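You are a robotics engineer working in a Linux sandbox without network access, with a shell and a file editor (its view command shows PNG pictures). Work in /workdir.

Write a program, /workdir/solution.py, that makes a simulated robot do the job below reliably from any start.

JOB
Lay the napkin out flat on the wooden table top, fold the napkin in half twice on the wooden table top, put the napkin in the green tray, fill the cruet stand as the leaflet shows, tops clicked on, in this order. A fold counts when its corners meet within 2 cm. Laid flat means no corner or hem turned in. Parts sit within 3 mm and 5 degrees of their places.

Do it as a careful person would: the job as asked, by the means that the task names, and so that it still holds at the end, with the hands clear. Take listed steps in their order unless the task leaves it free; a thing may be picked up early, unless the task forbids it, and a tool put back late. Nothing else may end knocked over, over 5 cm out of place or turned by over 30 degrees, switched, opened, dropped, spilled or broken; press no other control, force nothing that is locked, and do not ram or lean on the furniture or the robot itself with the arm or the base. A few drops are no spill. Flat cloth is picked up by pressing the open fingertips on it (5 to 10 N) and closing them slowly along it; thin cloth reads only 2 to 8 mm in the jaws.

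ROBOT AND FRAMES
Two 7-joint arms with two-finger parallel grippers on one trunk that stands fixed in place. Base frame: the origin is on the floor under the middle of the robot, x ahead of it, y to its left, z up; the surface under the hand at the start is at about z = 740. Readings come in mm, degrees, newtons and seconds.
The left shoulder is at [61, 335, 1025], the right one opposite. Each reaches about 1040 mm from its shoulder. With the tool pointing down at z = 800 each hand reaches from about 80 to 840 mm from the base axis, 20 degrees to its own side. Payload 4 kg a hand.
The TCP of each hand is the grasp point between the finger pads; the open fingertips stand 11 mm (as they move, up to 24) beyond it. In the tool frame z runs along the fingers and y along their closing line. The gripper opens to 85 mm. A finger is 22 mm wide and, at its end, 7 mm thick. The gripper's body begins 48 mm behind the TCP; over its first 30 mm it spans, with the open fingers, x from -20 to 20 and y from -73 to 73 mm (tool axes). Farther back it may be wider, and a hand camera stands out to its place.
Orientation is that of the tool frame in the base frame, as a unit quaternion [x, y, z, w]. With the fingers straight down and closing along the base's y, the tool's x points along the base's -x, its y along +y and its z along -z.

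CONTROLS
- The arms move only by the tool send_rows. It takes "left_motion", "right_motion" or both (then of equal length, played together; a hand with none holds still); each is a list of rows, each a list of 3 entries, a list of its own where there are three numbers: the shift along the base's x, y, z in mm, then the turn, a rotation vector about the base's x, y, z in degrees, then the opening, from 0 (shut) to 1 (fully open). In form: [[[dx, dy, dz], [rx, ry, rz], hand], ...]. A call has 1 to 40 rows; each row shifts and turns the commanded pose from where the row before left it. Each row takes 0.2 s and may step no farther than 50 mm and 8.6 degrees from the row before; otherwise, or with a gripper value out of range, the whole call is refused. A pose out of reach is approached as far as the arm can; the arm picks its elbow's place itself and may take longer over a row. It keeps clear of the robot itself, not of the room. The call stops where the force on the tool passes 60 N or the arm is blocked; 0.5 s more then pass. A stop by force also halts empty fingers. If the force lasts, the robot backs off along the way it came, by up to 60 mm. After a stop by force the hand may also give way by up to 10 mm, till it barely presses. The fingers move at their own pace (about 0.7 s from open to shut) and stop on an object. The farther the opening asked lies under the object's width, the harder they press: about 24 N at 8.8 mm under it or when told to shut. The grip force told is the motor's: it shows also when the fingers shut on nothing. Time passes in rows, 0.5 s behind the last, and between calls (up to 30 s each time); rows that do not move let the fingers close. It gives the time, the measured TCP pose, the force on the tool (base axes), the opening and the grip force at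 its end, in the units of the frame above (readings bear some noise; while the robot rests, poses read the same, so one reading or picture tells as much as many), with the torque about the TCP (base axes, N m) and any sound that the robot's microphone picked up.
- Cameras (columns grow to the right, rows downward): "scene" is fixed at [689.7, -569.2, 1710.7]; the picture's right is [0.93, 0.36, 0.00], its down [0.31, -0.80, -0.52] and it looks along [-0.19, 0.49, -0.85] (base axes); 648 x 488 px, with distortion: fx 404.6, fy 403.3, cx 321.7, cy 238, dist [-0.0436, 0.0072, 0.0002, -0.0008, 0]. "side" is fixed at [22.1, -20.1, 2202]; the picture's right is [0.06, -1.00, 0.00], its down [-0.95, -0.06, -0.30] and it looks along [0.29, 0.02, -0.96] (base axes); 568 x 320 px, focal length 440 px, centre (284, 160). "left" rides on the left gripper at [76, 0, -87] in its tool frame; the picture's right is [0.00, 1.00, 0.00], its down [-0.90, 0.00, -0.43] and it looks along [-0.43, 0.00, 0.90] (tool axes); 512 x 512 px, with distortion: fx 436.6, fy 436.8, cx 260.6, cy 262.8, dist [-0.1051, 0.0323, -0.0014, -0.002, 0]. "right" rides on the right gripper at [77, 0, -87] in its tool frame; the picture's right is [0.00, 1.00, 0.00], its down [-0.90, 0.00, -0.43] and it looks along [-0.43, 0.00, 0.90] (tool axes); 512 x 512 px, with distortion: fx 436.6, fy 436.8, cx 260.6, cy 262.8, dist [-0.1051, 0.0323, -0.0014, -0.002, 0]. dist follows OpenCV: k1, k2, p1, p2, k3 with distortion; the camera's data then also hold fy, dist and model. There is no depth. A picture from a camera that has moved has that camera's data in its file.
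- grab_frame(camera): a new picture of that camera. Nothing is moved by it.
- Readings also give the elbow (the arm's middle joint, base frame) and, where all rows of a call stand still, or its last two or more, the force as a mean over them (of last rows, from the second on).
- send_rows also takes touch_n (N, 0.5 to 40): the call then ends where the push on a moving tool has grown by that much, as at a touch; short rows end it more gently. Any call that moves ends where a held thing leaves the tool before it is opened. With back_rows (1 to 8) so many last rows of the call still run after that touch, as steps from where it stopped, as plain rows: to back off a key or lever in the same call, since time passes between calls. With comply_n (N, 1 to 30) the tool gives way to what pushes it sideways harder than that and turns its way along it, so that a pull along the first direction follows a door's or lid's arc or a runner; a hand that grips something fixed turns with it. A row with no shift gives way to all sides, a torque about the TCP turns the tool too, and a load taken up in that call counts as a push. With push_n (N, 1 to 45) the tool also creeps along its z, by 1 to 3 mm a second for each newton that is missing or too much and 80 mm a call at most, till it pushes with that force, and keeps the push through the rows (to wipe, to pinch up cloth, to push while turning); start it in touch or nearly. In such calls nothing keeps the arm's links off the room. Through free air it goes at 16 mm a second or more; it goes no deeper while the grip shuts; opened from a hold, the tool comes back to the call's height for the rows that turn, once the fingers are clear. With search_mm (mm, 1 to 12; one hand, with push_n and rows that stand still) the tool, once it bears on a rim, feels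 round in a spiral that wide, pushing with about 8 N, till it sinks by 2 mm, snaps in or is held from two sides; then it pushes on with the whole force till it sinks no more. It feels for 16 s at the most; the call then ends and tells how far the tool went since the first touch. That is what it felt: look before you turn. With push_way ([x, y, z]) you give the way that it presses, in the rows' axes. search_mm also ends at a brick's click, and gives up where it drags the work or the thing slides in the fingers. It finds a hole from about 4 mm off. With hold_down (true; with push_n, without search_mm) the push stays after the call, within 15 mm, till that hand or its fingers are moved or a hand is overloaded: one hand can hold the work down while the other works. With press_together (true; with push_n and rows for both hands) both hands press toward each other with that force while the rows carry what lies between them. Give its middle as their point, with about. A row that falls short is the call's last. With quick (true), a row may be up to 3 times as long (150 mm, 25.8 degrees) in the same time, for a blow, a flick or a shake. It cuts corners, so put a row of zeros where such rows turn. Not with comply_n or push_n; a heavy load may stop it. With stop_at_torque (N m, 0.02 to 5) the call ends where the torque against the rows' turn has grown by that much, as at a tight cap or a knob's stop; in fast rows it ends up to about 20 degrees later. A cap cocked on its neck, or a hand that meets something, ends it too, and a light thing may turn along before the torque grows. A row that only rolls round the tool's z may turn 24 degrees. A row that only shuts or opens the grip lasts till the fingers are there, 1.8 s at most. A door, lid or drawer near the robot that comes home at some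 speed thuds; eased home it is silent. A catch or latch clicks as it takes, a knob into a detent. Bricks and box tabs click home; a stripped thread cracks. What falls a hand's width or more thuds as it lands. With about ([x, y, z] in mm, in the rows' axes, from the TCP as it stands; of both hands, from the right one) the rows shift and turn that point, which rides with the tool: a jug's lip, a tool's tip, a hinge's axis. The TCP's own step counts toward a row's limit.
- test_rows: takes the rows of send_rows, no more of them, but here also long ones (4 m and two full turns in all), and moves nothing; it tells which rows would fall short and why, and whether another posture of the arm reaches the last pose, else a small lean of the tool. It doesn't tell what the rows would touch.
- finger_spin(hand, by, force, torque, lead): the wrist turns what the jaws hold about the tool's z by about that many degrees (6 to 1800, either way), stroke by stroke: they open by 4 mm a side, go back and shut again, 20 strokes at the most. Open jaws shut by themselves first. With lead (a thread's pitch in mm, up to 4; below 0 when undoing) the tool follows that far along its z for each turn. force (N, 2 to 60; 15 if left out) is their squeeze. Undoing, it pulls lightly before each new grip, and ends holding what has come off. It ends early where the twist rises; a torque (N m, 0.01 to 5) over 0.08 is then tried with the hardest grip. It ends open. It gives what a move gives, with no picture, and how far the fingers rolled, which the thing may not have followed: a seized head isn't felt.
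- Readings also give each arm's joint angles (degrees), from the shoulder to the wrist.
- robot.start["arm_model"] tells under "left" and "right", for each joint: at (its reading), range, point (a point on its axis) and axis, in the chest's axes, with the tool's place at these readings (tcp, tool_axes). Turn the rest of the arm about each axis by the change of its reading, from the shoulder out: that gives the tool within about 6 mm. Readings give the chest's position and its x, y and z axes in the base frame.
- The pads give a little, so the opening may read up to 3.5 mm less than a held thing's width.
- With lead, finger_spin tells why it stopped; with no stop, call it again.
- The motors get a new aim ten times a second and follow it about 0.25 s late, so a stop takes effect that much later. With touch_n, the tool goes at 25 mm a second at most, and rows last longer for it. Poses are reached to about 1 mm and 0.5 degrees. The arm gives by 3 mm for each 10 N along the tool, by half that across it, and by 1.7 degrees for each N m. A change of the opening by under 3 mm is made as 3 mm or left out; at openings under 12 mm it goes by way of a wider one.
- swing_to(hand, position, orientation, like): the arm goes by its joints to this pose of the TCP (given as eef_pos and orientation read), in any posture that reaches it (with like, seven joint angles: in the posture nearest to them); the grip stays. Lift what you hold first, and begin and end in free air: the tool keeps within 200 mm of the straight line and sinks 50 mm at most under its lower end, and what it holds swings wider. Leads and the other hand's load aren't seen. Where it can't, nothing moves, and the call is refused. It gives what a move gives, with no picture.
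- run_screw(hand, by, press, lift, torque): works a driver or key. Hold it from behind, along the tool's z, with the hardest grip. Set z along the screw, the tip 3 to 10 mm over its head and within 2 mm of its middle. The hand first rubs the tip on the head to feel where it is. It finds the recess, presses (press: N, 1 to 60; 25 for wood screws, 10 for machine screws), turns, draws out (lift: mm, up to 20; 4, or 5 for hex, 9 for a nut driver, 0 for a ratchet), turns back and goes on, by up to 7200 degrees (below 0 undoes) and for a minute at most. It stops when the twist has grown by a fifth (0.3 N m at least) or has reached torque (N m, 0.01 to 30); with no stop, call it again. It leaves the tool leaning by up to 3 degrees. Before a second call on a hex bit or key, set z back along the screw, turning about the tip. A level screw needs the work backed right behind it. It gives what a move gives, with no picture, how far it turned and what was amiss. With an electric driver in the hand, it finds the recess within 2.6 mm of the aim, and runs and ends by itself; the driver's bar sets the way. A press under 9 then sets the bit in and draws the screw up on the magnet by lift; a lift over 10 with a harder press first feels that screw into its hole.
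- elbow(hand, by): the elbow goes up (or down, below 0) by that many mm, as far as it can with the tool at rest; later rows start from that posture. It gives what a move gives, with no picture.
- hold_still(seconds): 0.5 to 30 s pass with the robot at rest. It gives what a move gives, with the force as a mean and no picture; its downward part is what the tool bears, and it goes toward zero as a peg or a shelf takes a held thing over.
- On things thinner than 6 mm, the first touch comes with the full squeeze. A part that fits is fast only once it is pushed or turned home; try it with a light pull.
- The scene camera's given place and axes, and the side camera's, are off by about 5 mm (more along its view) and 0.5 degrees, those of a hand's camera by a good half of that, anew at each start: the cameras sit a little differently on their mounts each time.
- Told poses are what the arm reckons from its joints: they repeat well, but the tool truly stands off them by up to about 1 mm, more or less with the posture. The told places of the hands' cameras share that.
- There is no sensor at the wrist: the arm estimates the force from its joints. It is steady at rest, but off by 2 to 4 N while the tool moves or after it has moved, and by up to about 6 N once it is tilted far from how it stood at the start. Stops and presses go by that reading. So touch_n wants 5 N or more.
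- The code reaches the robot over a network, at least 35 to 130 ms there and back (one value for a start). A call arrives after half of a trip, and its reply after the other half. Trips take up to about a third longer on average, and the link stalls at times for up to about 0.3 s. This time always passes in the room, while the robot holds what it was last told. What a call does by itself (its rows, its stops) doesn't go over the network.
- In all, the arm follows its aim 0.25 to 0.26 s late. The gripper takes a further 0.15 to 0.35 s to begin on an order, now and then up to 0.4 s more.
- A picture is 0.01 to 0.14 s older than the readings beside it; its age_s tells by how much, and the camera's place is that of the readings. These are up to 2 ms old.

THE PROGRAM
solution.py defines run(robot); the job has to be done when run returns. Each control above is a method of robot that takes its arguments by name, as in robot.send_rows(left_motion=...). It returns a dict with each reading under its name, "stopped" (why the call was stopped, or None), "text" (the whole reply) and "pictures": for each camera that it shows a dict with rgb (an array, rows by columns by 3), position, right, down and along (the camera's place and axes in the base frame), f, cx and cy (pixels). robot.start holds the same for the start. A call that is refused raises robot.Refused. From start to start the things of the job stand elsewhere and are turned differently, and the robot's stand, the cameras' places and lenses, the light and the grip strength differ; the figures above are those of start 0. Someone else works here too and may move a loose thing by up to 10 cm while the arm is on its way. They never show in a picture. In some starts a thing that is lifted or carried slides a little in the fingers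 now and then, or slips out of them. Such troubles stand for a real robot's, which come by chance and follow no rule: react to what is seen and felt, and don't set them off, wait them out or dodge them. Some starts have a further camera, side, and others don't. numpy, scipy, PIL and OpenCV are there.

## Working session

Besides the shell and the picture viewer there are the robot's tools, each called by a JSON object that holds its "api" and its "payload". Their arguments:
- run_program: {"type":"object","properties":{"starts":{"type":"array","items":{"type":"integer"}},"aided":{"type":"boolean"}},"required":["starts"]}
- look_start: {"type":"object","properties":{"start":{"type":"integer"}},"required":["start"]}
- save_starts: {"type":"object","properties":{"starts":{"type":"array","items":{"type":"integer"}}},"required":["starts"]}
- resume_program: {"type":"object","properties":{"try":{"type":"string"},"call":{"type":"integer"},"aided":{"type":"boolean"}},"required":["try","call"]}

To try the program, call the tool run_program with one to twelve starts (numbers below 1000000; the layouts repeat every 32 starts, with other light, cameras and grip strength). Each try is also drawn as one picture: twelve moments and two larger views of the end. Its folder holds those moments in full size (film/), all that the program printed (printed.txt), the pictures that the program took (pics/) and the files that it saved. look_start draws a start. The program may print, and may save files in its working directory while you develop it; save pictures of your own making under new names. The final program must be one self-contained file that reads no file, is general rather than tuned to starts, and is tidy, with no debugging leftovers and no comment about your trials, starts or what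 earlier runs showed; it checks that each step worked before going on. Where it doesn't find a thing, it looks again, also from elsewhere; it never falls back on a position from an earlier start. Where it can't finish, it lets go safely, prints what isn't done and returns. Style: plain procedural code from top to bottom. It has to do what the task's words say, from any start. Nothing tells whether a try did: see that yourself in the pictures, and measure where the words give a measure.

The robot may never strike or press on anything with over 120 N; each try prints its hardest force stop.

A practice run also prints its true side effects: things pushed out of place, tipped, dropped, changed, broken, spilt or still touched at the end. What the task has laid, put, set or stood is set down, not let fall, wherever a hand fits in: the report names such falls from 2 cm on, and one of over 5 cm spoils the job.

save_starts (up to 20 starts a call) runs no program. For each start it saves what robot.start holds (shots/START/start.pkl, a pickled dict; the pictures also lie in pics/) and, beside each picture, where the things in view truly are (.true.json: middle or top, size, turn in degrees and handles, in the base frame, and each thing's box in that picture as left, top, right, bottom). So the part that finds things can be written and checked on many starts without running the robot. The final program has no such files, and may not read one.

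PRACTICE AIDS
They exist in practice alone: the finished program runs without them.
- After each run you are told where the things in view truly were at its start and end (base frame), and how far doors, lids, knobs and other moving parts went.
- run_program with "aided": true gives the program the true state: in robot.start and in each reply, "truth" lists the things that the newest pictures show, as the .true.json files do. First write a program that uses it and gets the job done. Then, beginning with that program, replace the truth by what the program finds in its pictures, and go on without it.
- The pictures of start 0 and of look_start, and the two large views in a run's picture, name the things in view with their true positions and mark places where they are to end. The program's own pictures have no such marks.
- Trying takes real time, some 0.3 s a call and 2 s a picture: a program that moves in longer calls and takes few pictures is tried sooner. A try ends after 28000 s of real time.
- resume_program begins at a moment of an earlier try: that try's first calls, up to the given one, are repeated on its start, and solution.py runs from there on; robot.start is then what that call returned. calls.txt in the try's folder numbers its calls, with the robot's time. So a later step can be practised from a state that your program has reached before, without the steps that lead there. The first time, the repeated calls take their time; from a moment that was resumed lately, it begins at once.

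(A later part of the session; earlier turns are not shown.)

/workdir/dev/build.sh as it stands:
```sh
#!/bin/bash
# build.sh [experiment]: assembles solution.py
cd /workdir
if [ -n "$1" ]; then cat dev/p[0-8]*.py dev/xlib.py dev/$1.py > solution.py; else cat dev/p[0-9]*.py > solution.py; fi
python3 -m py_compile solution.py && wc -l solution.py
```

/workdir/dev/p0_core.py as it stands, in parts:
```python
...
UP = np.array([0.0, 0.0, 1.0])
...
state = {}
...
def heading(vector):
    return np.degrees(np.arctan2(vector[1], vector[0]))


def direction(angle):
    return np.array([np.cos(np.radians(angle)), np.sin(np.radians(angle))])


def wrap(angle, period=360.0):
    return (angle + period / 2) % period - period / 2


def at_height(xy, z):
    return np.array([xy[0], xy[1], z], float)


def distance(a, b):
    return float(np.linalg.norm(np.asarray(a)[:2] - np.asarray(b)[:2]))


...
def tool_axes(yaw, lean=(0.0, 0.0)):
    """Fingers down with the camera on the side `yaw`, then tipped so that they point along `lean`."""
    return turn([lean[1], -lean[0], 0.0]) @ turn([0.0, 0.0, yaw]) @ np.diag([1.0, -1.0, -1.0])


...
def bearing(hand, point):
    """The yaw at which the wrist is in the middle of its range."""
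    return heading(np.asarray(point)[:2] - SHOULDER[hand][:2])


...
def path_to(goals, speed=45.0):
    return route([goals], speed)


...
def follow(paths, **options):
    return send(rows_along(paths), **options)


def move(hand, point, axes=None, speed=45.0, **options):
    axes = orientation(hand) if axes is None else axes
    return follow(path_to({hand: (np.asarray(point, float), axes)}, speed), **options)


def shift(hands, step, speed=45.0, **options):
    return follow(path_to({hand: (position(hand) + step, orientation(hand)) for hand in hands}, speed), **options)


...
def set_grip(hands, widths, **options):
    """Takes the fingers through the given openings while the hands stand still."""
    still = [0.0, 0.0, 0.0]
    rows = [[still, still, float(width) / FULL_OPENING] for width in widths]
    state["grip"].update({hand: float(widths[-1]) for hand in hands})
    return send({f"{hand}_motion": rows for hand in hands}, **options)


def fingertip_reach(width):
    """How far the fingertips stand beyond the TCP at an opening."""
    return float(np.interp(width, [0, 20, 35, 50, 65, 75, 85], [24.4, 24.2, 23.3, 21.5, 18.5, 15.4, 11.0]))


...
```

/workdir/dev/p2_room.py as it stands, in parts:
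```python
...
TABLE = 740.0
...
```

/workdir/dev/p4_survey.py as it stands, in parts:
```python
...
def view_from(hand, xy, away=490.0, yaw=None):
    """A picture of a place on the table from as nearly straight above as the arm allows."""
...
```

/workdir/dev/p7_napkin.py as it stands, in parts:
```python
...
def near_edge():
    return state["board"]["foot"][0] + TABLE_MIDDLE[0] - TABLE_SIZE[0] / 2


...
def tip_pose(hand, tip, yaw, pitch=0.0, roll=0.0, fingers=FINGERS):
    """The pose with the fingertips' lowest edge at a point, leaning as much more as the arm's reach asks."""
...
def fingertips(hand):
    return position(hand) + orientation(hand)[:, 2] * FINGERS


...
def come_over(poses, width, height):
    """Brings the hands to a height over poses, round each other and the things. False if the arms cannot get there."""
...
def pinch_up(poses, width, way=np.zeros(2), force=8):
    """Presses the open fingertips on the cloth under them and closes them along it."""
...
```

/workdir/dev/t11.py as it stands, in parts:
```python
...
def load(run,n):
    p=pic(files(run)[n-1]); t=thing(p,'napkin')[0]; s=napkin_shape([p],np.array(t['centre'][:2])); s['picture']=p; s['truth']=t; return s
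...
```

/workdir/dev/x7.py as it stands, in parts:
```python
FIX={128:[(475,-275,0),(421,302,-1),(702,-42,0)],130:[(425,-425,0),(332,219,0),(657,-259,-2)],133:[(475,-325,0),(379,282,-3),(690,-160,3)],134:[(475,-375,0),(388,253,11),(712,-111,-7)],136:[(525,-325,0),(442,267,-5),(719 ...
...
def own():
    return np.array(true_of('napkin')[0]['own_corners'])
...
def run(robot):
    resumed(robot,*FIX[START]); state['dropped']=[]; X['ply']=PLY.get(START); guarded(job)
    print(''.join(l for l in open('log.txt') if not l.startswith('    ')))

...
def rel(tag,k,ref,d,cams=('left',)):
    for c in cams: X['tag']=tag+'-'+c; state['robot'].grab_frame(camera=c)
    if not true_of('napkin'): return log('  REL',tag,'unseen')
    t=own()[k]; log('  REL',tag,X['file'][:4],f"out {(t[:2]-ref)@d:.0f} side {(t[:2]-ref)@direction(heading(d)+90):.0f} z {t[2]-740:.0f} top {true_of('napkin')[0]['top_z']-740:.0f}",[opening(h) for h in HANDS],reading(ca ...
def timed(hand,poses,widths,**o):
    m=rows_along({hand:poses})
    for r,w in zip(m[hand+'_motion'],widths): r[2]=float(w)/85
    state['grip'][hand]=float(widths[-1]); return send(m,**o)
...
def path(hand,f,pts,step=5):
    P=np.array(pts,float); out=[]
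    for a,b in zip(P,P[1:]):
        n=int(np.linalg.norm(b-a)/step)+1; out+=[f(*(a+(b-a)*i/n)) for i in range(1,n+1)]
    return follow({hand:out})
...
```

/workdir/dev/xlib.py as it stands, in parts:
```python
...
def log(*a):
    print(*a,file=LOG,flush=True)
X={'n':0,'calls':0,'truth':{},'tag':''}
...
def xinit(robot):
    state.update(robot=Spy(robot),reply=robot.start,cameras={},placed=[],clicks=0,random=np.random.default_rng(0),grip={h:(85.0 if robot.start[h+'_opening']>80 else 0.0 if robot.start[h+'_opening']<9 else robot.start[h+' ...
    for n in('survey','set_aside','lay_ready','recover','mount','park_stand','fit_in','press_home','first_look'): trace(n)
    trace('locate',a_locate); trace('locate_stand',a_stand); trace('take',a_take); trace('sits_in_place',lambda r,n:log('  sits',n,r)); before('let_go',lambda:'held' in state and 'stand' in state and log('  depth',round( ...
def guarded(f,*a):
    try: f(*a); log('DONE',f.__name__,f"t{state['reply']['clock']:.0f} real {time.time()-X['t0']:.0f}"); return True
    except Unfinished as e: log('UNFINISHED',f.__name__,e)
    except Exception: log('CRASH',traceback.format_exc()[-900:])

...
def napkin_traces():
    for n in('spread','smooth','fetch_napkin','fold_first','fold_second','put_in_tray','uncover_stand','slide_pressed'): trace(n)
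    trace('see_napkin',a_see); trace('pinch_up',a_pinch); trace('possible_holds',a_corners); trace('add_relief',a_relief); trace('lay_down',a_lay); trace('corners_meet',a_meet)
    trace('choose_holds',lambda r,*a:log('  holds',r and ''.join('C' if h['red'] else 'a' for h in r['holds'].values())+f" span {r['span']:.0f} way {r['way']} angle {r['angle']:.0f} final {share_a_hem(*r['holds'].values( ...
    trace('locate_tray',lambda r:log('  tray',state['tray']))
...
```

```bash
cd /workdir; cat > dev/plab.sh <<'E'
#!/bin/bash
# plab.sh BODYFILE START...   parallel lab: START is known in job(), fixtures come from the truth
cd /workdir; body=$1; shift
python3 - "$@" > /tmp/fp.py <<'P'
import sys,pickle,json,glob
FP={}; F={}
for s in map(int,sys.argv[1:]):
    st=pickle.load(open(f'/workdir/shots/{s}/start.pkl','rb')); FP[s]=[round(float(v),1) for v in st['pictures']['scene']['position']]+[round(float(v),1) for v in st['right_eef_pos']]
    T={}
    for f in glob.glob(f'/workdir/shots/{s}/pics/*.true.json'):
        d=json.load(open(f)); d=d if isinstance(d,list) else d.get('things',d.get('truth'))
        for t in d: T.setdefault(t['name'],t)
    w=lambda a:(a+135)%90-45
    l=T['cruet leaflet']; import math; a=math.radians(w(l['yaw']))
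    F[s]=[(*T[n]['centre'][:2],w(T[n]['yaw'])) for n in('white serving board','green tray')]+[(l['centre'][0]-99*math.cos(a),l['centre'][1]-99*math.sin(a),w(l['yaw']))]
print('FP=',FP); print('FIX.update(',F,')')
print('''def run(robot):
    global START
    START=min(FP,key=lambda s:np.abs(np.r_[robot.start['pictures']['scene']['position'],robot.start['right_eef_pos']]-FP[s]).sum())
    xinit(robot); napkin_traces(); X['last']=robot.start.get('truth',[]); log('START',START)
    for k,v in zip(('board','tray','leaflet'),FIX[START]): state[k]={'foot':np.array([v[0],v[1],740.]),'yaw':v[2]}
    guarded(job)''')
P
cat dev/labbase.py /tmp/fp.py $body > dev/x7.py; dev/build.sh x7
E
chmod +x dev/plab.sh; cat > dev/b1.py <<'E'
def job():
    V={226:'Z1',258:'Z2',290:'Z3',322:'E6',354:'E20',386:'W2',418:'Z4',450:'Q',254:'E8',286:'Z1',246:'E20',239:'E20'}[START]; log('VARIANT',V)
    L=START%32; hand='left'
    h,d={2:((326,-176),172),30:((353,-88),190),22:((483,-90),205),15:((426,-188),205)}[L]; h=np.array(h,float); d=direction(d)
    follow(path_to({'left':(np.array([450.,200,1060]),tool_axes(bearing('left',[450,200]))),'right':(np.array([450.,-450,1200]),tool_axes(bearing('right',[450,-450])))}))
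    view_from('left',h,300,0.0)
    yaw=min((heading(d)+90,heading(d)-90),key=lambda y:abs(wrap(y-bearing(hand,h))))
    R=lambda t:rel(t,3,h,d); R('start')
    g=lambda s,z,w=0:tip_pose(hand,at_height(h+d*s,TABLE+z),yaw,fingers=fingertip_reach(w)); f=lambda s,z:g(s+7,z)
    def go(s,z,w=0): come_over({hand:g(s,z,w)},w,35); move(hand,*g(s,z,w),speed=10)
    def scoop(): go(20,2); path(hand,f,[(13,2),(-8,2),(-15,11),(-24,18),(-38,17),(-46,11)],3.5); R('over')
    def sweep(s0=-115): path(hand,f,[((fingertips(hand)[:2]-h)@d-7,fingertips(hand)[2]-740),(s0+20,32),(s0,32),(s0-5,3)],8); R('behind'); path(hand,f,[(s0-5,3),(-45,3)],5); R('mid'); path(hand,f,[(-45,3),(35,3)],5); R('swept')
    if V=='Z1':
        scoop(); path(hand,f,[(-46,11),(-30,11),(-27,5),(-60,5)],3.5); R('plough'); path(hand,f,[(-60,5),(-92,5)],4); R('opened'); sweep()
    if V=='Z4': scoop(); sweep(-90)
    if V=='Z3':
        go(20,2); path(hand,f,[(13,2),(-20,2)],4); R('a'); path(hand,f,[(-20,2),(-45,5)],4); R('b'); path(hand,f,[(-45,5),(-95,6)],4); R('c'); sweep()
    if V=='Z2':
        scoop(); path(hand,f,[(-46,11),(-46,40)],6); R('free'); set_grip([hand],[50]); move(hand,*g(-50,5,50),speed=6); R('astride')
        W=[40,30,20,10,0,0,0]; timed(hand,[g(-50-min(i+1,5)*2,5,w) for i,w in enumerate(W)],W); R('gripped')
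        path(hand,g,[(-60,5),(-50,25),(-15,25),(14,6),(16,3)],5); R('drawn'); set_grip([hand],[14]); path(hand,g,[(16,3),(45,3)],5); R('swept')
    if V=='W2':
        go(20,2); path(hand,f,[(13,2),(-12,2),(-18,10),(-24,17)],3); R('up'); path(hand,f,[(-24,17),(-26,12),(-34,7),(-44,4)],3); R('down'); path(hand,f,[(-44,4),(30,3)],4); R('swept')
    if V=='Q':
        come_over({hand:g(-46,0,34)},34,40); pinch_up({hand:g(-46,0,34)},34); R('pinched')
        q=lambda s,z,roll:(lambda A:(at_height(h+d*s,TABLE+z)-A[:,2]*24.4,A))(tool_axes(yaw,d*roll))
        path(hand,q,[(-46,12,0),(-46,50,20),(-46,50,62)],6); R('rolled'); path(hand,q,[(-46,50,62),(-46,30,62)],4); R('low')
        path(hand,q,[(-46,30,62),(-60,22,58),(-70,14,40)],4); R('back'); path(hand,q,[(-70,14,40),(-75,4,0)],4); R('down'); set_grip([hand],[12,24])
    if V[0]=='E':
        edge=near_edge()-10; tipx=own()[3][0]; go(-42,4,14); set_grip([hand],[14]*5,push_n=5); R('pressed'); p=h-d*42
        end=np.array([p[0]-tipx+edge-int(V[1:]),p[1]+(40 if L==22 else 0)]); z=fingertips(hand)[2]
        def slide(a,b,step): follow({hand:[tip_pose(hand,at_height(a+(b-a)*t,z),yaw,fingers=24.4) for t in np.linspace(0,1,int(distance(a,b)/step)+2)[1:]]},push_n=5)
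        slide(p,end,12); h=end+d*42; R('over'); slide(end,end+[22,0],4); h=h+[22,0]; R('back22'); slide(end+[22,0],end+[55,0],5); h=h+[33,0]; R('back55')
        path(hand,g,[(-42,0),(-42,4),(40,3)],5); R('swept')
    shift([hand],UP*60,20); R('off'); view_from('left',h,300,0.0); R('end')
E
dev/plab.sh dev/b1.py 226 258 290 322 354 386 418 450 254 286 246 239; cat /tmp/fp.py | head -2 | cut -c1-400
```

```text
2297 solution.py
Traceback (most recent call last):
  File "<stdin>", line 10, in <module>
KeyError: 'cruet leaflet'
```

```bash
cd /workdir; python3 - <<'E'
s=open('dev/plab.sh').read()
s=s.replace("glob.glob(f'/workdir/shots/{s}/pics/*.true.json')","[g for k in (s,s%32) for g in glob.glob(f'/workdir/shots/{k}/pics/*.true.json')]")
s=s.replace("l=T['cruet leaflet'];","b=T['white serving board']['centre']; l=T.get('cruet leaflet',{'centre':[b[0]+315,b[1]+230],'yaw':-90});")
open('dev/plab.sh','w').write(s)
E
dev/plab.sh dev/b1.py 226 258 290 322 354 386 418 450 254 286 246 239; cat /tmp/fp.py | head -2 | cut -c1-500
```

```text
2305 solution.py
FP= {226: [-26.4, -813.2, 1565.8, 445.7, -521.8, 1049.4], 258: [1.1, -716.4, 1670.1, 520.1, -544.0, 991.4], 290: [-193.5, 829.6, 1696.0, 465.1, -429.3, 1013.1], 322: [-122.0, -723.6, 1583.2, 463.9, -463.0, 1071.7], 354: [72.0, 589.3, 2042.3, 496.6, -573.1, 1045.6], 386: [-209.7, -723.6, 1502.4, 477.2, -464.6, 1009.2], 418: [-64.6, -758.4, 1594.1, 421.1, -393.1, 1083.1], 450: [-63.4, -800.5, 1553.4, 425.5, -459.7, 1076.5], 254: [-600.4, 882.9, 2060.5, 493.2, -387.3, 1048.3], 286: [-82.0, 362.5, 1
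FIX.update( {226: [(425.0, -425.0, 0.0), (331.0, 219.0, 0.0), (657.1356760592972, -258.81874033194856, -3.0)], 258: [(425.0, -425.0, 0.0), (331.0, 219.0, 0.0), (657.1356760592972, -257.81874033194856, -3.0)], 290: [(425.0, -425.0, 0.0), (331.0, 219.0, 0.0), (657.1356760592972, -257.81874033194856, -3.0)], 322: [(425.0, -425.0, 0.0), (332.0, 219.0, 0.0), (657.1356760592972, -258.81874033194856, -3.0)], 354: [(425.0, -425.0, 0.0), (331.0, 219.0, 0.0), (657.1356760592972, -257.81874033194856, -3.0)
```

{"api": "run_program", "payload": {"starts": [226,258,290,322,354,386,418,450,254,286,246,239], "aided": true}}

```text
start 226: the program ran to its end; ended at 41 s after 26 calls; force stops 0; side effects: none; picture: runs/070_start226/film.png
truly, at the start (base frame, mm): napkin middle [413.0, -123.0, 754.0], its own corners [[389.0, -79.0, 741.0], [451.0, -65.0, 788.0], [554.0, -161.0, 741.0], [339.0, -196.0, 741.0]], 35% lying open; wooden table top top [585.0, -285.0, 740.0], turned -90.0 degrees; napkin tray top [331.0, 219.0, 745.0], turned -90.0 degrees; cruet stand middle [308.0, -381.0, 761.0], turned 28.0 degrees; oil cruet middle [475.0, -260.0, 794.0], turned 125.0 degrees; vinegar cruet middle [566.0, -471.0, 802.0], turned -141.0 degrees; cheese shaker middle [482.0, -365.0, 784.0], turned 81.0 degrees; chili shaker middle [475.0, -497.0, 784.0], turned 147.0 degrees; pourer middle [262.0, -571.0, 753.0], turned -100.0 degrees; pourer middle [379.0, -608.0, 753.0], turned 142.0 degrees; shaker top middle [454.0, -619.0, 748.0], turned 133.0 degrees; shaker top middle [585.0, -613.0, 748.0], turned -24.0 degrees; white serving board middle [425.0, -425.0, 744.0], turned -90.0 degrees; green tray middle [331.0, 219.0, 751.0], turned -90.0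 degrees
truly, at the end (base frame, mm): napkin middle [377.0, -127.0, 752.0], its own corners [[385.0, -75.0, 741.0], [458.0, -57.0, 788.0], [526.0, -221.0, 741.0], [297.0, -186.0, 741.0]], 45% lying open; wooden table top top [585.0, -285.0, 740.0], turned -90.0 degrees; napkin tray top [331.0, 219.0, 745.0], turned -90.0 degrees; cruet stand middle [308.0, -381.0, 761.0], turned 28.0 degrees; oil cruet middle [475.0, -260.0, 794.0], turned 125.0 degrees; vinegar cruet middle [566.0, -471.0, 802.0], turned -141.0 degrees; cheese shaker middle [482.0, -365.0, 784.0], turned 81.0 degrees; chili shaker middle [475.0, -497.0, 784.0], turned 147.0 degrees; pourer middle [262.0, -571.0, 753.0], turned -100.0 degrees; pourer middle [379.0, -608.0, 753.0], turned 142.0 degrees; shaker top middle [454.0, -619.0, 748.0], turned 133.0 degrees; shaker top middle [585.0, -613.0, 748.0], turned -24.0 degrees; white serving board middle [425.0, -425.0, 744.0], turned -90.0 degrees; green tray middle [331.0, 219.0, 751.0], turned -90.0 degrees

start 258: the program ran to its end; ended at 43 s after 28 calls; force stops 0; side effects: none; picture: runs/070_start258/film.png
truly, at the start (base frame, mm): napkin middle [413.0, -123.0, 754.0], its own corners [[389.0, -79.0, 741.0], [451.0, -65.0, 788.0], [554.0, -161.0, 741.0], [339.0, -196.0, 741.0]], 35% lying open; wooden table top top [585.0, -285.0, 740.0], turned -90.0 degrees; napkin tray top [331.0, 219.0, 745.0], turned -90.0 degrees; cruet stand middle [308.0, -381.0, 761.0], turned 28.0 degrees; oil cruet middle [475.0, -260.0, 794.0], turned 125.0 degrees; vinegar cruet middle [566.0, -471.0, 802.0], turned -141.0 degrees; cheese shaker middle [482.0, -365.0, 784.0], turned 81.0 degrees; chili shaker middle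 [475.0, -497.0, 784.0], turned 147.0 degrees; pourer middle [262.0, -571.0, 753.0], turned -100.0 degrees; pourer middle [379.0, -608.0, 753.0], turned 142.0 degrees; shaker top middle [454.0, -619.0, 748.0], turned 133.0 degrees; shaker top middle [585.0, -613.0, 748.0], turned -24.0 degrees; white serving board middle [425.0, -425.0, 744.0], turned -90.0 degrees; green tray middle [331.0, 219.0, 751.0], turned -90.0 degrees; cruet leaflet middle [756.0, -263.0, 873.0], turned -93.0 degrees
truly, at the end (base frame, mm): napkin middle [413.0, -124.0, 754.0], its own corners [[389.0, -79.0, 741.0], [451.0, -65.0, 788.0], [554.0, -161.0, 741.0], [302.0, -188.0, 741.0]], 36% lying open; wooden table top top [585.0, -285.0, 740.0], turned -90.0 degrees; napkin tray top [331.0, 219.0, 745.0], turned -90.0 degrees; cruet stand middle [308.0, -381.0, 761.0], turned 28.0 degrees; oil cruet middle [475.0, -260.0, 794.0], turned 125.0 degrees; vinegar cruet middle [566.0, -471.0, 802.0], turned -141.0 degrees; cheese shaker middle [482.0, -365.0, 784.0], turned 81.0 degrees; chili shaker middle [475.0, -497.0, 784.0], turned 147.0 degrees; pourer middle [262.0, -571.0, 753.0], turned -100.0 degrees; pourer middle [379.0, -608.0, 753.0], turned 142.0 degrees; shaker top middle [454.0, -619.0, 748.0], turned 133.0 degrees; shaker top middle [585.0, -613.0, 748.0], turned -24.0 degrees; white serving board middle [425.0, -425.0, 744.0], turned -90.0 degrees; green tray middle [331.0, 219.0, 751.0], turned -90.0 degrees

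start 290: the program ran to its end; ended at 37 s after 26 calls; force stops 0; side effects: none; picture: runs/070_start290/film.png
truly, at the start (base frame, mm): napkin middle [413.0, -123.0, 754.0], its own corners [[389.0, -79.0, 741.0], [451.0, -65.0, 788.0], [554.0, -161.0, 741.0], [339.0, -196.0, 741.0]], 35% lying open; wooden table top top [585.0, -285.0, 740.0], turned -90.0 degrees; napkin tray top [331.0, 219.0, 745.0], turned -90.0 degrees; cruet stand middle [308.0, -381.0, 761.0], turned 28.0 degrees; oil cruet middle [475.0, -260.0, 794.0], turned 125.0 degrees; vinegar cruet middle [566.0, -471.0, 802.0], turned -141.0 degrees; cheese shaker middle [482.0, -365.0, 784.0], turned 81.0 degrees; chili shaker middle [475.0, -497.0, 784.0], turned 147.0 degrees; pourer middle [262.0, -571.0, 753.0], turned -100.0 degrees; pourer middle [379.0, -608.0, 753.0], turned 142.0 degrees; shaker top middle [454.0, -619.0, 748.0], turned 133.0 degrees; shaker top middle [585.0, -613.0, 748.0], turned -24.0 degrees; white serving board middle [425.0, -425.0, 744.0], turned -90.0 degrees; cruet leaflet middle [756.0, -263.0, 873.0], turned -93.0 degrees; green tray middle [331.0, 219.0, 751.0], turned -90.0 degrees
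truly, at the end (base frame, mm): napkin middle [373.0, -125.0, 751.0], its own corners [[387.0, -77.0, 741.0], [466.0, -71.0, 787.0], [519.0, -224.0, 741.0], [245.0, -196.0, 741.0]], 47% lying open; wooden table top top [585.0, -285.0, 740.0], turned -90.0 degrees; napkin tray top [331.0, 219.0, 745.0], turned -90.0 degrees; cruet stand middle [308.0, -381.0, 761.0], turned 28.0 degrees; oil cruet middle [475.0, -260.0, 794.0], turned 125.0 degrees; vinegar cruet middle [566.0, -471.0, 802.0], turned -141.0 degrees; cheese shaker middle [482.0, -365.0, 784.0], turned 81.0 degrees; chili shaker middle [475.0, -497.0, 784.0], turned 147.0 degrees; pourer middle [262.0, -571.0, 753.0], turned -100.0 degrees; pourer middle [379.0, -608.0, 753.0], turned 142.0 degrees; shaker top middle [454.0, -619.0, 748.0], turned 133.0 degrees; shaker top middle [585.0, -613.0, 748.0], turned -24.0 degrees; white serving board middle [425.0, -425.0, 744.0], turned -90.0 degrees; green tray middle [331.0, 219.0, 751.0], turned -90.0 degrees

start 322: the program ran to its end; ended at 32 s after 24 calls; force stops 0; side effects: napkin is still touched; picture: runs/070_start322/film.png
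truly, at the start (base frame, mm): napkin middle [413.0, -124.0, 754.0], its own corners [[389.0, -79.0, 741.0], [450.0, -66.0, 788.0], [554.0, -162.0, 741.0], [339.0, -196.0, 741.0]], 35% lying open; wooden table top top [585.0, -285.0, 740.0], turned -90.0 degrees; napkin tray top [332.0, 219.0, 745.0], turned -90.0 degrees; cruet stand middle [308.0, -381.0, 761.0], turned 27.0 degrees; oil cruet middle [474.0, -260.0, 794.0], turned 125.0 degrees; vinegar cruet middle [566.0, -471.0, 802.0], turned -141.0 degrees; cheese shaker middle [482.0, -365.0, 784.0], turned 81.0 degrees; chili shaker middle [475.0, -497.0, 784.0], turned 147.0 degrees; pourer middle [262.0, -571.0, 753.0], turned -100.0 degrees; pourer middle [379.0, -608.0, 753.0], turned 142.0 degrees; shaker top middle [454.0, -619.0, 748.0], turned 133.0 degrees; shaker top middle [585.0, -614.0, 748.0], turned -24.0 degrees; white serving board middle [425.0, -425.0, 744.0], turned -90.0 degrees; cruet leaflet middle [756.0, -264.0, 873.0], turned -93.0 degrees; green tray middle [332.0, 219.0, 751.0], turned -90.0 degrees
truly, at the end (base frame, mm): napkin middle [333.0, -137.0, 748.0], its own corners [[384.0, -71.0, 741.0], [503.0, -68.0, 741.0], [414.0, -309.0, 741.0], [171.0, -180.0, 703.0]], 63% lying open; wooden table top top [585.0, -285.0, 740.0], turned -90.0 degrees; napkin tray top [332.0, 219.0, 745.0], turned -90.0 degrees; cruet stand middle [308.0, -381.0, 761.0], turned 27.0 degrees; oil cruet middle [474.0, -260.0, 794.0], turned 125.0 degrees; vinegar cruet middle [566.0, -471.0, 802.0], turned -141.0 degrees; cheese shaker middle [482.0, -365.0, 784.0], turned 81.0 degrees; chili shaker middle [475.0, -497.0, 784.0], turned 147.0 degrees; pourer middle [262.0, -571.0, 753.0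], turned -100.0 degrees; pourer middle [379.0, -608.0, 753.0], turned 142.0 degrees; shaker top middle [454.0, -619.0, 748.0], turned 133.0 degrees; shaker top middle [585.0, -614.0, 748.0], turned -24.0 degrees; white serving board middle [425.0, -425.0, 744.0], turned -90.0 degrees

start 354: the program ran to its end; ended at 33 s after 24 calls; force stops 0; side effects: none; picture: runs/070_start354/film.png
truly, at the start (base frame, mm): napkin middle [413.0, -123.0, 754.0], its own corners [[389.0, -79.0, 741.0], [451.0, -65.0, 788.0], [554.0, -161.0, 741.0], [339.0, -196.0, 741.0]], 35% lying open; wooden table top top [585.0, -285.0, 740.0], turned -90.0 degrees; napkin tray top [331.0, 219.0, 745.0], turned -90.0 degrees; cruet stand middle [308.0, -381.0, 761.0], turned 28.0 degrees; oil cruet middle [475.0, -260.0, 794.0], turned 125.0 degrees; vinegar cruet middle [566.0, -471.0, 802.0], turned -141.0 degrees; cheese shaker middle [482.0, -365.0, 784.0], turned 81.0 degrees; chili shaker middle [475.0, -497.0, 784.0], turned 147.0 degrees; pourer middle [262.0, -571.0, 753.0], turned -100.0 degrees; pourer middle [379.0, -608.0, 753.0], turned 142.0 degrees; shaker top middle [454.0, -619.0, 748.0], turned 133.0 degrees; shaker top middle [585.0, -613.0, 748.0], turned -24.0 degrees; white serving board middle [425.0, -425.0, 744.0], turned -90.0 degrees; cruet leaflet middle [756.0, -263.0, 873.0], turned -93.0 degrees; green tray middle [331.0, 219.0, 751.0], turned -90.0 degrees
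truly, at the end (base frame, mm): napkin middle [327.0, -136.0, 747.0], its own corners [[378.0, -70.0, 741.0], [498.0, -64.0, 741.0], [404.0, -309.0, 741.0], [180.0, -174.0, 700.0]], 63% lying open; wooden table top top [585.0, -285.0, 740.0], turned -90.0 degrees; napkin tray top [331.0, 219.0, 745.0], turned -90.0 degrees; cruet stand middle [308.0, -381.0, 761.0], turned 28.0 degrees; oil cruet middle [475.0, -260.0, 794.0], turned 125.0 degrees; vinegar cruet middle [566.0, -471.0, 802.0], turned -141.0 degrees; cheese shaker middle [482.0, -365.0, 784.0], turned 81.0 degrees; chili shaker middle [475.0, -497.0, 784.0], turned 147.0 degrees; pourer middle [262.0, -571.0, 753.0], turned -100.0 degrees; pourer middle [379.0, -608.0, 753.0], turned 142.0 degrees; shaker top middle [454.0, -619.0, 748.0], turned 133.0 degrees; shaker top middle [585.0, -613.0, 748.0], turned -24.0 degrees; white serving board middle [425.0, -425.0, 744.0], turned -90.0 degrees

start 386: the program ran to its end; ended at 32 s after 20 calls; force stops 0; side effects: none; picture: runs/070_start386/film.png
truly, at the start (base frame, mm): napkin middle [413.0, -123.0, 754.0], its own corners [[389.0, -79.0, 741.0], [451.0, -65.0, 788.0], [554.0, -161.0, 741.0], [339.0, -196.0, 741.0]], 35% lying open; wooden table top top [585.0, -285.0, 740.0], turned -90.0 degrees; napkin tray top [331.0, 219.0, 745.0], turned -90.0 degrees; cruet stand middle [308.0, -381.0, 761.0], turned 28.0 degrees; oil cruet middle [475.0, -260.0, 794.0], turned 125.0 degrees; vinegar cruet middle [566.0, -471.0, 802.0], turned -141.0 degrees; cheese shaker middle [482.0, -365.0, 784.0], turned 81.0 degrees; chili shaker middle [475.0, -497.0, 784.0], turned 147.0 degrees; pourer middle [262.0, -571.0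, 753.0], turned -100.0 degrees; pourer middle [379.0, -608.0, 753.0], turned 142.0 degrees; shaker top middle [454.0, -619.0, 748.0], turned 133.0 degrees; shaker top middle [585.0, -613.0, 748.0], turned -24.0 degrees; white serving board middle [425.0, -425.0, 744.0], turned -90.0 degrees; cruet leaflet middle [756.0, -263.0, 873.0], turned -93.0 degrees; green tray middle [331.0, 219.0, 751.0], turned -90.0 degrees
truly, at the end (base frame, mm): napkin middle [413.0, -123.0, 754.0], its own corners [[389.0, -79.0, 741.0], [451.0, -65.0, 788.0], [554.0, -161.0, 741.0], [340.0, -183.0, 741.0]], 35% lying open; wooden table top top [585.0, -285.0, 740.0], turned -90.0 degrees; napkin tray top [331.0, 219.0, 745.0], turned -90.0 degrees; cruet stand middle [308.0, -381.0, 761.0], turned 28.0 degrees; oil cruet middle [475.0, -260.0, 794.0], turned 125.0 degrees; vinegar cruet middle [566.0, -471.0, 802.0], turned -141.0 degrees; cheese shaker middle [482.0, -365.0, 784.0], turned 81.0 degrees; chili shaker middle [475.0, -497.0, 784.0], turned 147.0 degrees; pourer middle [262.0, -571.0, 753.0], turned -100.0 degrees; pourer middle [379.0, -608.0, 753.0], turned 142.0 degrees; shaker top middle [454.0, -619.0, 748.0], turned 133.0 degrees; shaker top middle [585.0, -613.0, 748.0], turned -24.0 degrees; white serving board middle [425.0, -425.0, 744.0], turned -90.0 degrees; green tray middle [331.0, 219.0, 751.0], turned -90.0 degrees

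start 418: the program ran to its end; ended at 35 s after 22 calls; force stops 0; side effects: none; picture: runs/070_start418/film.png
truly, at the start (base frame, mm): napkin middle [413.0, -123.0, 754.0], its own corners [[389.0, -79.0, 741.0], [451.0, -65.0, 788.0], [554.0, -161.0, 741.0], [339.0, -196.0, 741.0]], 35% lying open; wooden table top top [585.0, -285.0, 740.0], turned -90.0 degrees; napkin tray top [331.0, 219.0, 745.0], turned -90.0 degrees; cruet stand middle [308.0, -381.0, 761.0], turned 28.0 degrees; oil cruet middle [475.0, -260.0, 794.0], turned 125.0 degrees; vinegar cruet middle [566.0, -471.0, 802.0], turned -141.0 degrees; cheese shaker middle [482.0, -365.0, 784.0], turned 81.0 degrees; chili shaker middle [475.0, -497.0, 784.0], turned 147.0 degrees; pourer middle [262.0, -571.0, 753.0], turned -100.0 degrees; pourer middle [379.0, -608.0, 753.0], turned 142.0 degrees; shaker top middle [454.0, -619.0, 748.0], turned 133.0 degrees; shaker top middle [585.0, -613.0, 748.0], turned -24.0 degrees; white serving board middle [425.0, -425.0, 744.0], turned -90.0 degrees; green tray middle [331.0, 219.0, 751.0], turned -90.0 degrees; cruet leaflet middle [756.0, -263.0, 873.0], turned -93.0 degrees
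truly, at the end (base frame, mm): napkin middle [414.0, -124.0, 753.0], its own corners [[389.0, -79.0, 741.0], [451.0, -65.0, 788.0], [558.0, -160.0, 741.0], [304.0, -192.0, 741.0]], 37% lying open; wooden table top top [585.0, -285.0, 740.0], turned -90.0 degrees; napkin tray top [331.0, 219.0, 745.0], turned -90.0 degrees; cruet stand middle [308.0, -381.0, 761.0], turned 28.0 degrees; oil cruet middle [475.0, -260.0, 794.0], turned 125.0 degrees; vinegar cruet middle [566.0, -471.0, 802.0], turned -141.0 degrees; cheese shaker middle [482.0, -365.0, 784.0], turned 81.0 degrees; chili shaker middle [475.0, -497.0, 784.0], turned 147.0 degrees; pourer middle [262.0, -571.0, 753.0], turned -100.0 degrees; pourer middle [379.0, -608.0, 753.0], turned 142.0 degrees; shaker top middle [454.0, -619.0, 748.0], turned 133.0 degrees; shaker top middle [585.0, -613.0, 748.0], turned -24.0 degrees; white serving board middle [425.0, -425.0, 744.0], turned -90.0 degrees; green tray middle [331.0, 219.0, 751.0], turned -90.0 degrees

start 450: the program ran to its end; ended at 26 s after 15 calls; force stops 0; side effects: napkin is still touched; picture: runs/070_start450/film.png
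truly, at the start (base frame, mm): napkin middle [413.0, -124.0, 754.0], its own corners [[389.0, -79.0, 741.0], [450.0, -66.0, 788.0], [554.0, -162.0, 741.0], [339.0, -196.0, 741.0]], 35% lying open; wooden table top top [585.0, -285.0, 740.0], turned -90.0 degrees; napkin tray top [332.0, 219.0, 745.0], turned -90.0 degrees; cruet stand middle [308.0, -381.0, 761.0], turned 27.0 degrees; oil cruet middle [474.0, -260.0, 794.0], turned 125.0 degrees; vinegar cruet middle [566.0, -471.0, 802.0], turned -141.0 degrees; cheese shaker middle [482.0, -365.0, 784.0], turned 81.0 degrees; chili shaker middle [475.0, -497.0, 784.0], turned 147.0 degrees; pourer middle [262.0, -571.0, 753.0], turned -100.0 degrees; pourer middle [379.0, -608.0, 753.0], turned 142.0 degrees; shaker top middle [454.0, -619.0, 748.0], turned 133.0 degrees; shaker top middle [585.0, -614.0, 748.0], turned -24.0 degrees; white serving board middle [425.0, -425.0, 744.0], turned -90.0 degrees; cruet leaflet middle [756.0, -264.0, 873.0], turned -93.0 degrees
truly, at the end (base frame, mm): napkin middle [414.0, -124.0, 758.0], its own corners [[389.0, -79.0, 741.0], [450.0, -66.0, 788.0], [557.0, -163.0, 741.0], [357.0, -194.0, 741.0]], 33% lying open; wooden table top top [585.0, -285.0, 740.0], turned -90.0 degrees; napkin tray top [332.0, 219.0, 745.0], turned -90.0 degrees; cruet stand middle [308.0, -381.0, 761.0], turned 27.0 degrees; oil cruet middle [474.0, -260.0, 794.0], turned 125.0 degrees; vinegar cruet middle [566.0, -471.0, 802.0], turned -141.0 degrees; cheese shaker middle [482.0, -365.0, 784.0], turned 81.0 degrees; chili shaker middle [475.0, -497.0, 784.0], turned 147.0 degrees; pourer middle [262.0, -571.0, 753.0], turned -100.0 degrees; pourer middle [379.0, -608.0, 753.0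], turned 142.0 degrees; shaker top middle [454.0, -619.0, 748.0], turned 133.0 degrees; shaker top middle [585.0, -614.0, 748.0], turned -24.0 degrees; white serving board middle [425.0, -425.0, 744.0], turned -90.0 degrees; cruet leaflet middle [756.0, -264.0, 873.0], turned -93.0 degrees; green tray middle [332.0, 219.0, 751.0], turned -90.0 degrees

start 254: the program ran to its end; ended at 30 s after 24 calls; force stops 0; side effects: none; picture: runs/070_start254/film.png
truly, at the start (base frame, mm): napkin middle [411.0, -4.0, 756.0], its own corners [[377.0, 29.0, 741.0], [419.0, 84.0, 752.0], [541.0, -10.0, 741.0], [366.0, -92.0, 741.0]], 33% lying open; wooden table top top [585.0, -185.0, 740.0], turned -90.0 degrees; napkin tray top [342.0, 260.0, 745.0], turned -98.0 degrees; cruet stand middle [308.0, -265.0, 761.0], turned 159.0 degrees; oil cruet middle [560.0, -245.0, 802.0], turned -90.0 degrees; vinegar cruet middle [477.0, -516.0, 794.0], turned 113.0 degrees; cheese shaker middle [478.0, -158.0, 776.0], turned -154.0 degrees; chili shaker middle [518.0, -321.0, 784.0], turned -22.0 degrees; pourer middle [349.0, -385.0, 761.0], turned -103.0 degrees; pourer middle [359.0, -489.0, 753.0], turned -148.0 degrees; shaker top middle [460.0, -407.0, 756.0], turned -90.0 degrees; shaker top middle [632.0, -484.0, 748.0], turned 54.0 degrees; white serving board middle [425.0, -325.0, 744.0], turned -90.0 degrees; cruet leaflet middle [737.0, -75.0, 873.0], turned -85.0 degrees; green tray middle [342.0, 260.0, 751.0], turned -98.0 degrees
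truly, at the end (base frame, mm): napkin middle [335.0, -25.0, 751.0], its own corners [[372.0, 34.0, 741.0], [492.0, 35.0, 741.0], [449.0, -158.0, 741.0], [163.0, -97.0, 717.0]], 58% lying open; wooden table top top [585.0, -185.0, 740.0], turned -90.0 degrees; napkin tray top [342.0, 260.0, 745.0], turned -98.0 degrees; cruet stand middle [308.0, -265.0, 761.0], turned 159.0 degrees; oil cruet middle [560.0, -245.0, 802.0], turned -90.0 degrees; vinegar cruet middle [477.0, -516.0, 794.0], turned 113.0 degrees; cheese shaker middle [478.0, -158.0, 776.0], turned -154.0 degrees; chili shaker middle [518.0, -321.0, 784.0], turned -22.0 degrees; pourer middle [349.0, -385.0, 761.0], turned -103.0 degrees; pourer middle [359.0, -489.0, 753.0], turned -148.0 degrees; shaker top middle [460.0, -407.0, 756.0], turned -90.0 degrees; shaker top middle [632.0, -484.0, 748.0], turned 54.0 degrees; white serving board middle [425.0, -325.0, 744.0], turned -90.0 degrees; green tray middle [342.0, 260.0, 751.0], turned -98.0 degrees

start 286: the program ran to its end; ended at 41 s after 26 calls; force stops 0; side effects: none; picture: runs/070_start286/film.png
truly, at the start (base frame, mm): napkin middle [411.0, -4.0, 756.0], its own corners [[377.0, 29.0, 741.0], [419.0, 84.0, 752.0], [541.0, -10.0, 741.0], [366.0, -92.0, 741.0]], 33% lying open; wooden table top top [585.0, -185.0, 740.0], turned -90.0 degrees; napkin tray top [342.0, 260.0, 745.0], turned -98.0 degrees; cruet stand middle [308.0, -265.0, 761.0], turned 159.0 degrees; oil cruet middle [560.0, -245.0, 802.0], turned -90.0 degrees; vinegar cruet middle [477.0, -516.0, 794.0], turned 113.0 degrees; cheese shaker middle [479.0, -158.0, 776.0], turned -154.0 degrees; chili shaker middle [518.0, -321.0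, 784.0], turned -22.0 degrees; pourer middle [350.0, -385.0, 761.0], turned -103.0 degrees; pourer middle [360.0, -489.0, 753.0], turned -148.0 degrees; shaker top middle [460.0, -407.0, 756.0], turned -90.0 degrees; shaker top middle [632.0, -483.0, 748.0], turned 54.0 degrees; white serving board middle [425.0, -325.0, 744.0], turned -90.0 degrees; cruet leaflet middle [737.0, -75.0, 873.0], turned -85.0 degrees; green tray middle [342.0, 260.0, 751.0], turned -98.0 degrees
truly, at the end (base frame, mm): napkin middle [395.0, -16.0, 753.0], its own corners [[376.0, 29.0, 741.0], [419.0, 84.0, 752.0], [552.0, -41.0, 741.0], [319.0, -111.0, 759.0]], 42% lying open; wooden table top top [585.0, -185.0, 740.0], turned -90.0 degrees; napkin tray top [342.0, 260.0, 745.0], turned -98.0 degrees; cruet stand middle [308.0, -265.0, 761.0], turned 159.0 degrees; oil cruet middle [560.0, -245.0, 802.0], turned -90.0 degrees; vinegar cruet middle [477.0, -516.0, 794.0], turned 113.0 degrees; cheese shaker middle [479.0, -158.0, 776.0], turned -154.0 degrees; chili shaker middle [518.0, -321.0, 784.0], turned -22.0 degrees; pourer middle [350.0, -385.0, 761.0], turned -103.0 degrees; pourer middle [360.0, -489.0, 753.0], turned -148.0 degrees; shaker top middle [460.0, -407.0, 756.0], turned -90.0 degrees; shaker top middle [632.0, -483.0, 748.0], turned 54.0 degrees; white serving board middle [425.0, -325.0, 744.0], turned -90.0 degrees; green tray middle [342.0, 260.0, 751.0], turned -98.0 degrees; cruet leaflet middle [737.0, -75.0, 873.0], turned -85.0 degrees

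start 246: the program ran to its end; ended at 32 s after 24 calls; force stops 0; side effects: none; picture: runs/070_start246/film.png
truly, at the start (base frame, mm): napkin middle [564.0, 10.0, 756.0], its own corners [[516.0, 46.0, 741.0], [584.0, 97.0, 741.0], [676.0, -6.0, 741.0], [495.0, -84.0, 742.0]], 34% lying open; wooden table top top [685.0, -135.0, 740.0], turned -90.0 degrees; napkin tray top [441.0, 361.0, 745.0], turned -82.0 degrees; cruet stand middle [439.0, -182.0, 761.0], turned 72.0 degrees; oil cruet middle [660.0, -195.0, 802.0], turned -90.0 degrees; vinegar cruet middle [627.0, -442.0, 794.0], turned -79.0 degrees; cheese shaker middle [584.0, -110.0, 776.0], turned 146.0 degrees; chili shaker middle [577.0, -275.0, 784.0], turned -90.0 degrees; pourer middle [539.0, -436.0, 753.0], turned -109.0 degrees; pourer middle [402.0, -455.0, 753.0], turned 109.0 degrees; shaker top middle [560.0, -357.0, 756.0], turned -90.0 degrees; shaker top middle [777.0, -326.0, 748.0], turned -41.0 degrees; white serving board middle [525.0, -275.0, 744.0], turned -90.0 degrees; green tray middle [441.0, 361.0, 751.0], turned -82.0 degrees
truly, at the end (base frame, mm): napkin middle [438.0, 6.0, 749.0], its own corners [[488.0, 85.0, 740.0], [607.0, 66.0, 741.0], [541.0, -148.0, 741.0], [249.0, -62.0, 716.0]], 65% lying open; wooden table top top [685.0, -135.0, 740.0], turned -90.0 degrees; napkin tray top [441.0, 361.0, 745.0], turned -82.0 degrees; cruet stand middle [439.0, -182.0, 761.0], turned 72.0 degrees; oil cruet middle [660.0, -195.0, 802.0], turned -90.0 degrees; vinegar cruet middle [627.0, -442.0, 794.0], turned -79.0 degrees; cheese shaker middle [584.0, -110.0, 776.0], turned 146.0 degrees; chili shaker middle [577.0, -275.0, 784.0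], turned -90.0 degrees; pourer middle [539.0, -436.0, 753.0], turned -109.0 degrees; pourer middle [402.0, -455.0, 753.0], turned 109.0 degrees; shaker top middle [560.0, -357.0, 756.0], turned -90.0 degrees; shaker top middle [777.0, -326.0, 748.0], turned -41.0 degrees; white serving board middle [525.0, -275.0, 744.0], turned -90.0 degrees

start 239: the program ran to its end; ended at 34 s after 24 calls; force stops 0; side effects: none; picture: runs/070_start239/film.png
truly, at the start (base frame, mm): napkin middle [517.0, -83.0, 754.0], its own corners [[477.0, -51.0, 741.0], [518.0, 12.0, 741.0], [639.0, -97.0, 741.0], [438.0, -182.0, 741.0]], 37% lying open; wooden table top top [685.0, -235.0, 740.0], turned -90.0 degrees; napkin tray top [448.0, 214.0, 745.0], turned -93.0 degrees; cruet stand middle [450.0, -335.0, 761.0], turned -90.0 degrees; oil cruet middle [615.0, -207.0, 794.0], turned -108.0 degrees; vinegar cruet middle [780.0, -430.0, 794.0], turned 12.0 degrees; cheese shaker middle [676.0, -305.0, 784.0], turned 23.0 degrees; chili shaker middle [567.0, -578.0, 776.0], turned -173.0 degrees; pourer middle [454.0, -444.0, 761.0], turned 174.0 degrees; pourer middle [468.0, -510.0, 752.0], turned -130.0 degrees; shaker top middle [545.0, -448.0, 756.0], turned 101.0 degrees; shaker top middle [569.0, -379.0, 756.0], turned 60.0 degrees; white serving board middle [525.0, -375.0, 744.0], turned -90.0 degrees; green tray middle [448.0, 214.0, 751.0], turned -93.0 degrees
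truly, at the end (base frame, mm): napkin middle [427.0, -114.0, 748.0], its own corners [[469.0, -42.0, 741.0], [581.0, -15.0, 741.0], [548.0, -259.0, 741.0], [254.0, -206.0, 711.0]], 66% lying open; wooden table top top [685.0, -235.0, 740.0], turned -90.0 degrees; napkin tray top [448.0, 214.0, 745.0], turned -93.0 degrees; cruet stand middle [450.0, -335.0, 761.0], turned -90.0 degrees; oil cruet middle [615.0, -207.0, 794.0], turned -108.0 degrees; vinegar cruet middle [780.0, -430.0, 794.0], turned 12.0 degrees; cheese shaker middle [676.0, -305.0, 784.0], turned 23.0 degrees; chili shaker middle [567.0, -578.0, 776.0], turned -173.0 degrees; pourer middle [454.0, -444.0, 761.0], turned 174.0 degrees; pourer middle [468.0, -510.0, 752.0], turned -130.0 degrees; shaker top middle [545.0, -448.0, 756.0], turned 101.0 degrees; shaker top middle [569.0, -379.0, 756.0], turned 60.0 degrees; white serving board middle [525.0, -375.0, 744.0], turned -90.0 degrees
```

```bash
cd /workdir; for s in 226 258 290 386 418 450 286 322 354 254 246 239; do echo "== $s $(grep VARIANT runs/069_start$s/log.txt)"; grep -E 'REL|CRASH|Error|UNF' runs/069_start$s/log.txt | sed -E 's/  REL //; s/\[[^]]*\] c[0-9]+//; s/, 8[45].[0-9]\]//; s/ side / /; s/ out / /; s/\[/o/' | tr '\n' '|'; echo; grep -c 'out of reach' runs/069_start$s/log.txt; done
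```

```text
== 226 

== 258 

== 290 

== 386 

== 418 

== 450 

== 286 

== 322 

== 354 

== 254 

== 246 

== 239 
grep: runs/069_start226/log.txt: No such file or directory
grep: runs/069_start226/log.txt: No such file or directory
grep: runs/069_start226/log.txt: No such file or directory
grep: runs/069_start258/log.txt: No such file or directory
grep: runs/069_start258/log.txt: No such file or directory
grep: runs/069_start258/log.txt: No such file or directory
grep: runs/069_start290/log.txt: No such file or directory
grep: runs/069_start290/log.txt: No such file or directory
grep: runs/069_start290/log.txt: No such file or directory
grep: runs/069_start386/log.txt: No such file or directory
grep: runs/069_start386/log.txt: No such file or directory
grep: runs/069_start386/log.txt: No such file or directory
grep: runs/069_start418/log.txt: No such file or directory
grep: runs/069_start418/log.txt: No such file or directory
grep: runs/069_start418/log.txt: No such file or directory
grep: runs/069_start450/log.txt: No such file or directory
grep: runs/069_start450/log.txt: No such file or directory
grep: runs/069_start450/log.txt: No such file or directory
grep: runs/069_start286/log.txt: No such file or directory
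grep: runs/069_start286/log.txt: No such file or directory
grep: runs/069_start286/log.txt: No such file or directory
grep: runs/069_start322/log.txt: No such file or directory
grep: runs/069_start322/log.txt: No such file or directory
grep: runs/069_start322/log.txt: No such file or directory
grep: runs/069_start354/log.txt: No such file or directory
grep: runs/069_start354/log.txt: No such file or directory
grep: runs/069_start354/log.txt: No such file or directory
grep: runs/069_start254/log.txt: No such file or directory
grep: runs/069_start254/log.txt: No such file or directory
grep: runs/069_start254/log.txt: No such file or directory
grep: runs/069_start246/log.txt: No such file or directory
grep: runs/069_start246/log.txt: No such file or directory
grep: runs/069_start246/log.txt: No such file or directory
grep: runs/069_start239/log.txt: No such file or directory
grep: runs/069_start239/log.txt: No such file or directory
grep: runs/069_start239/log.txt: No such file or directory
```

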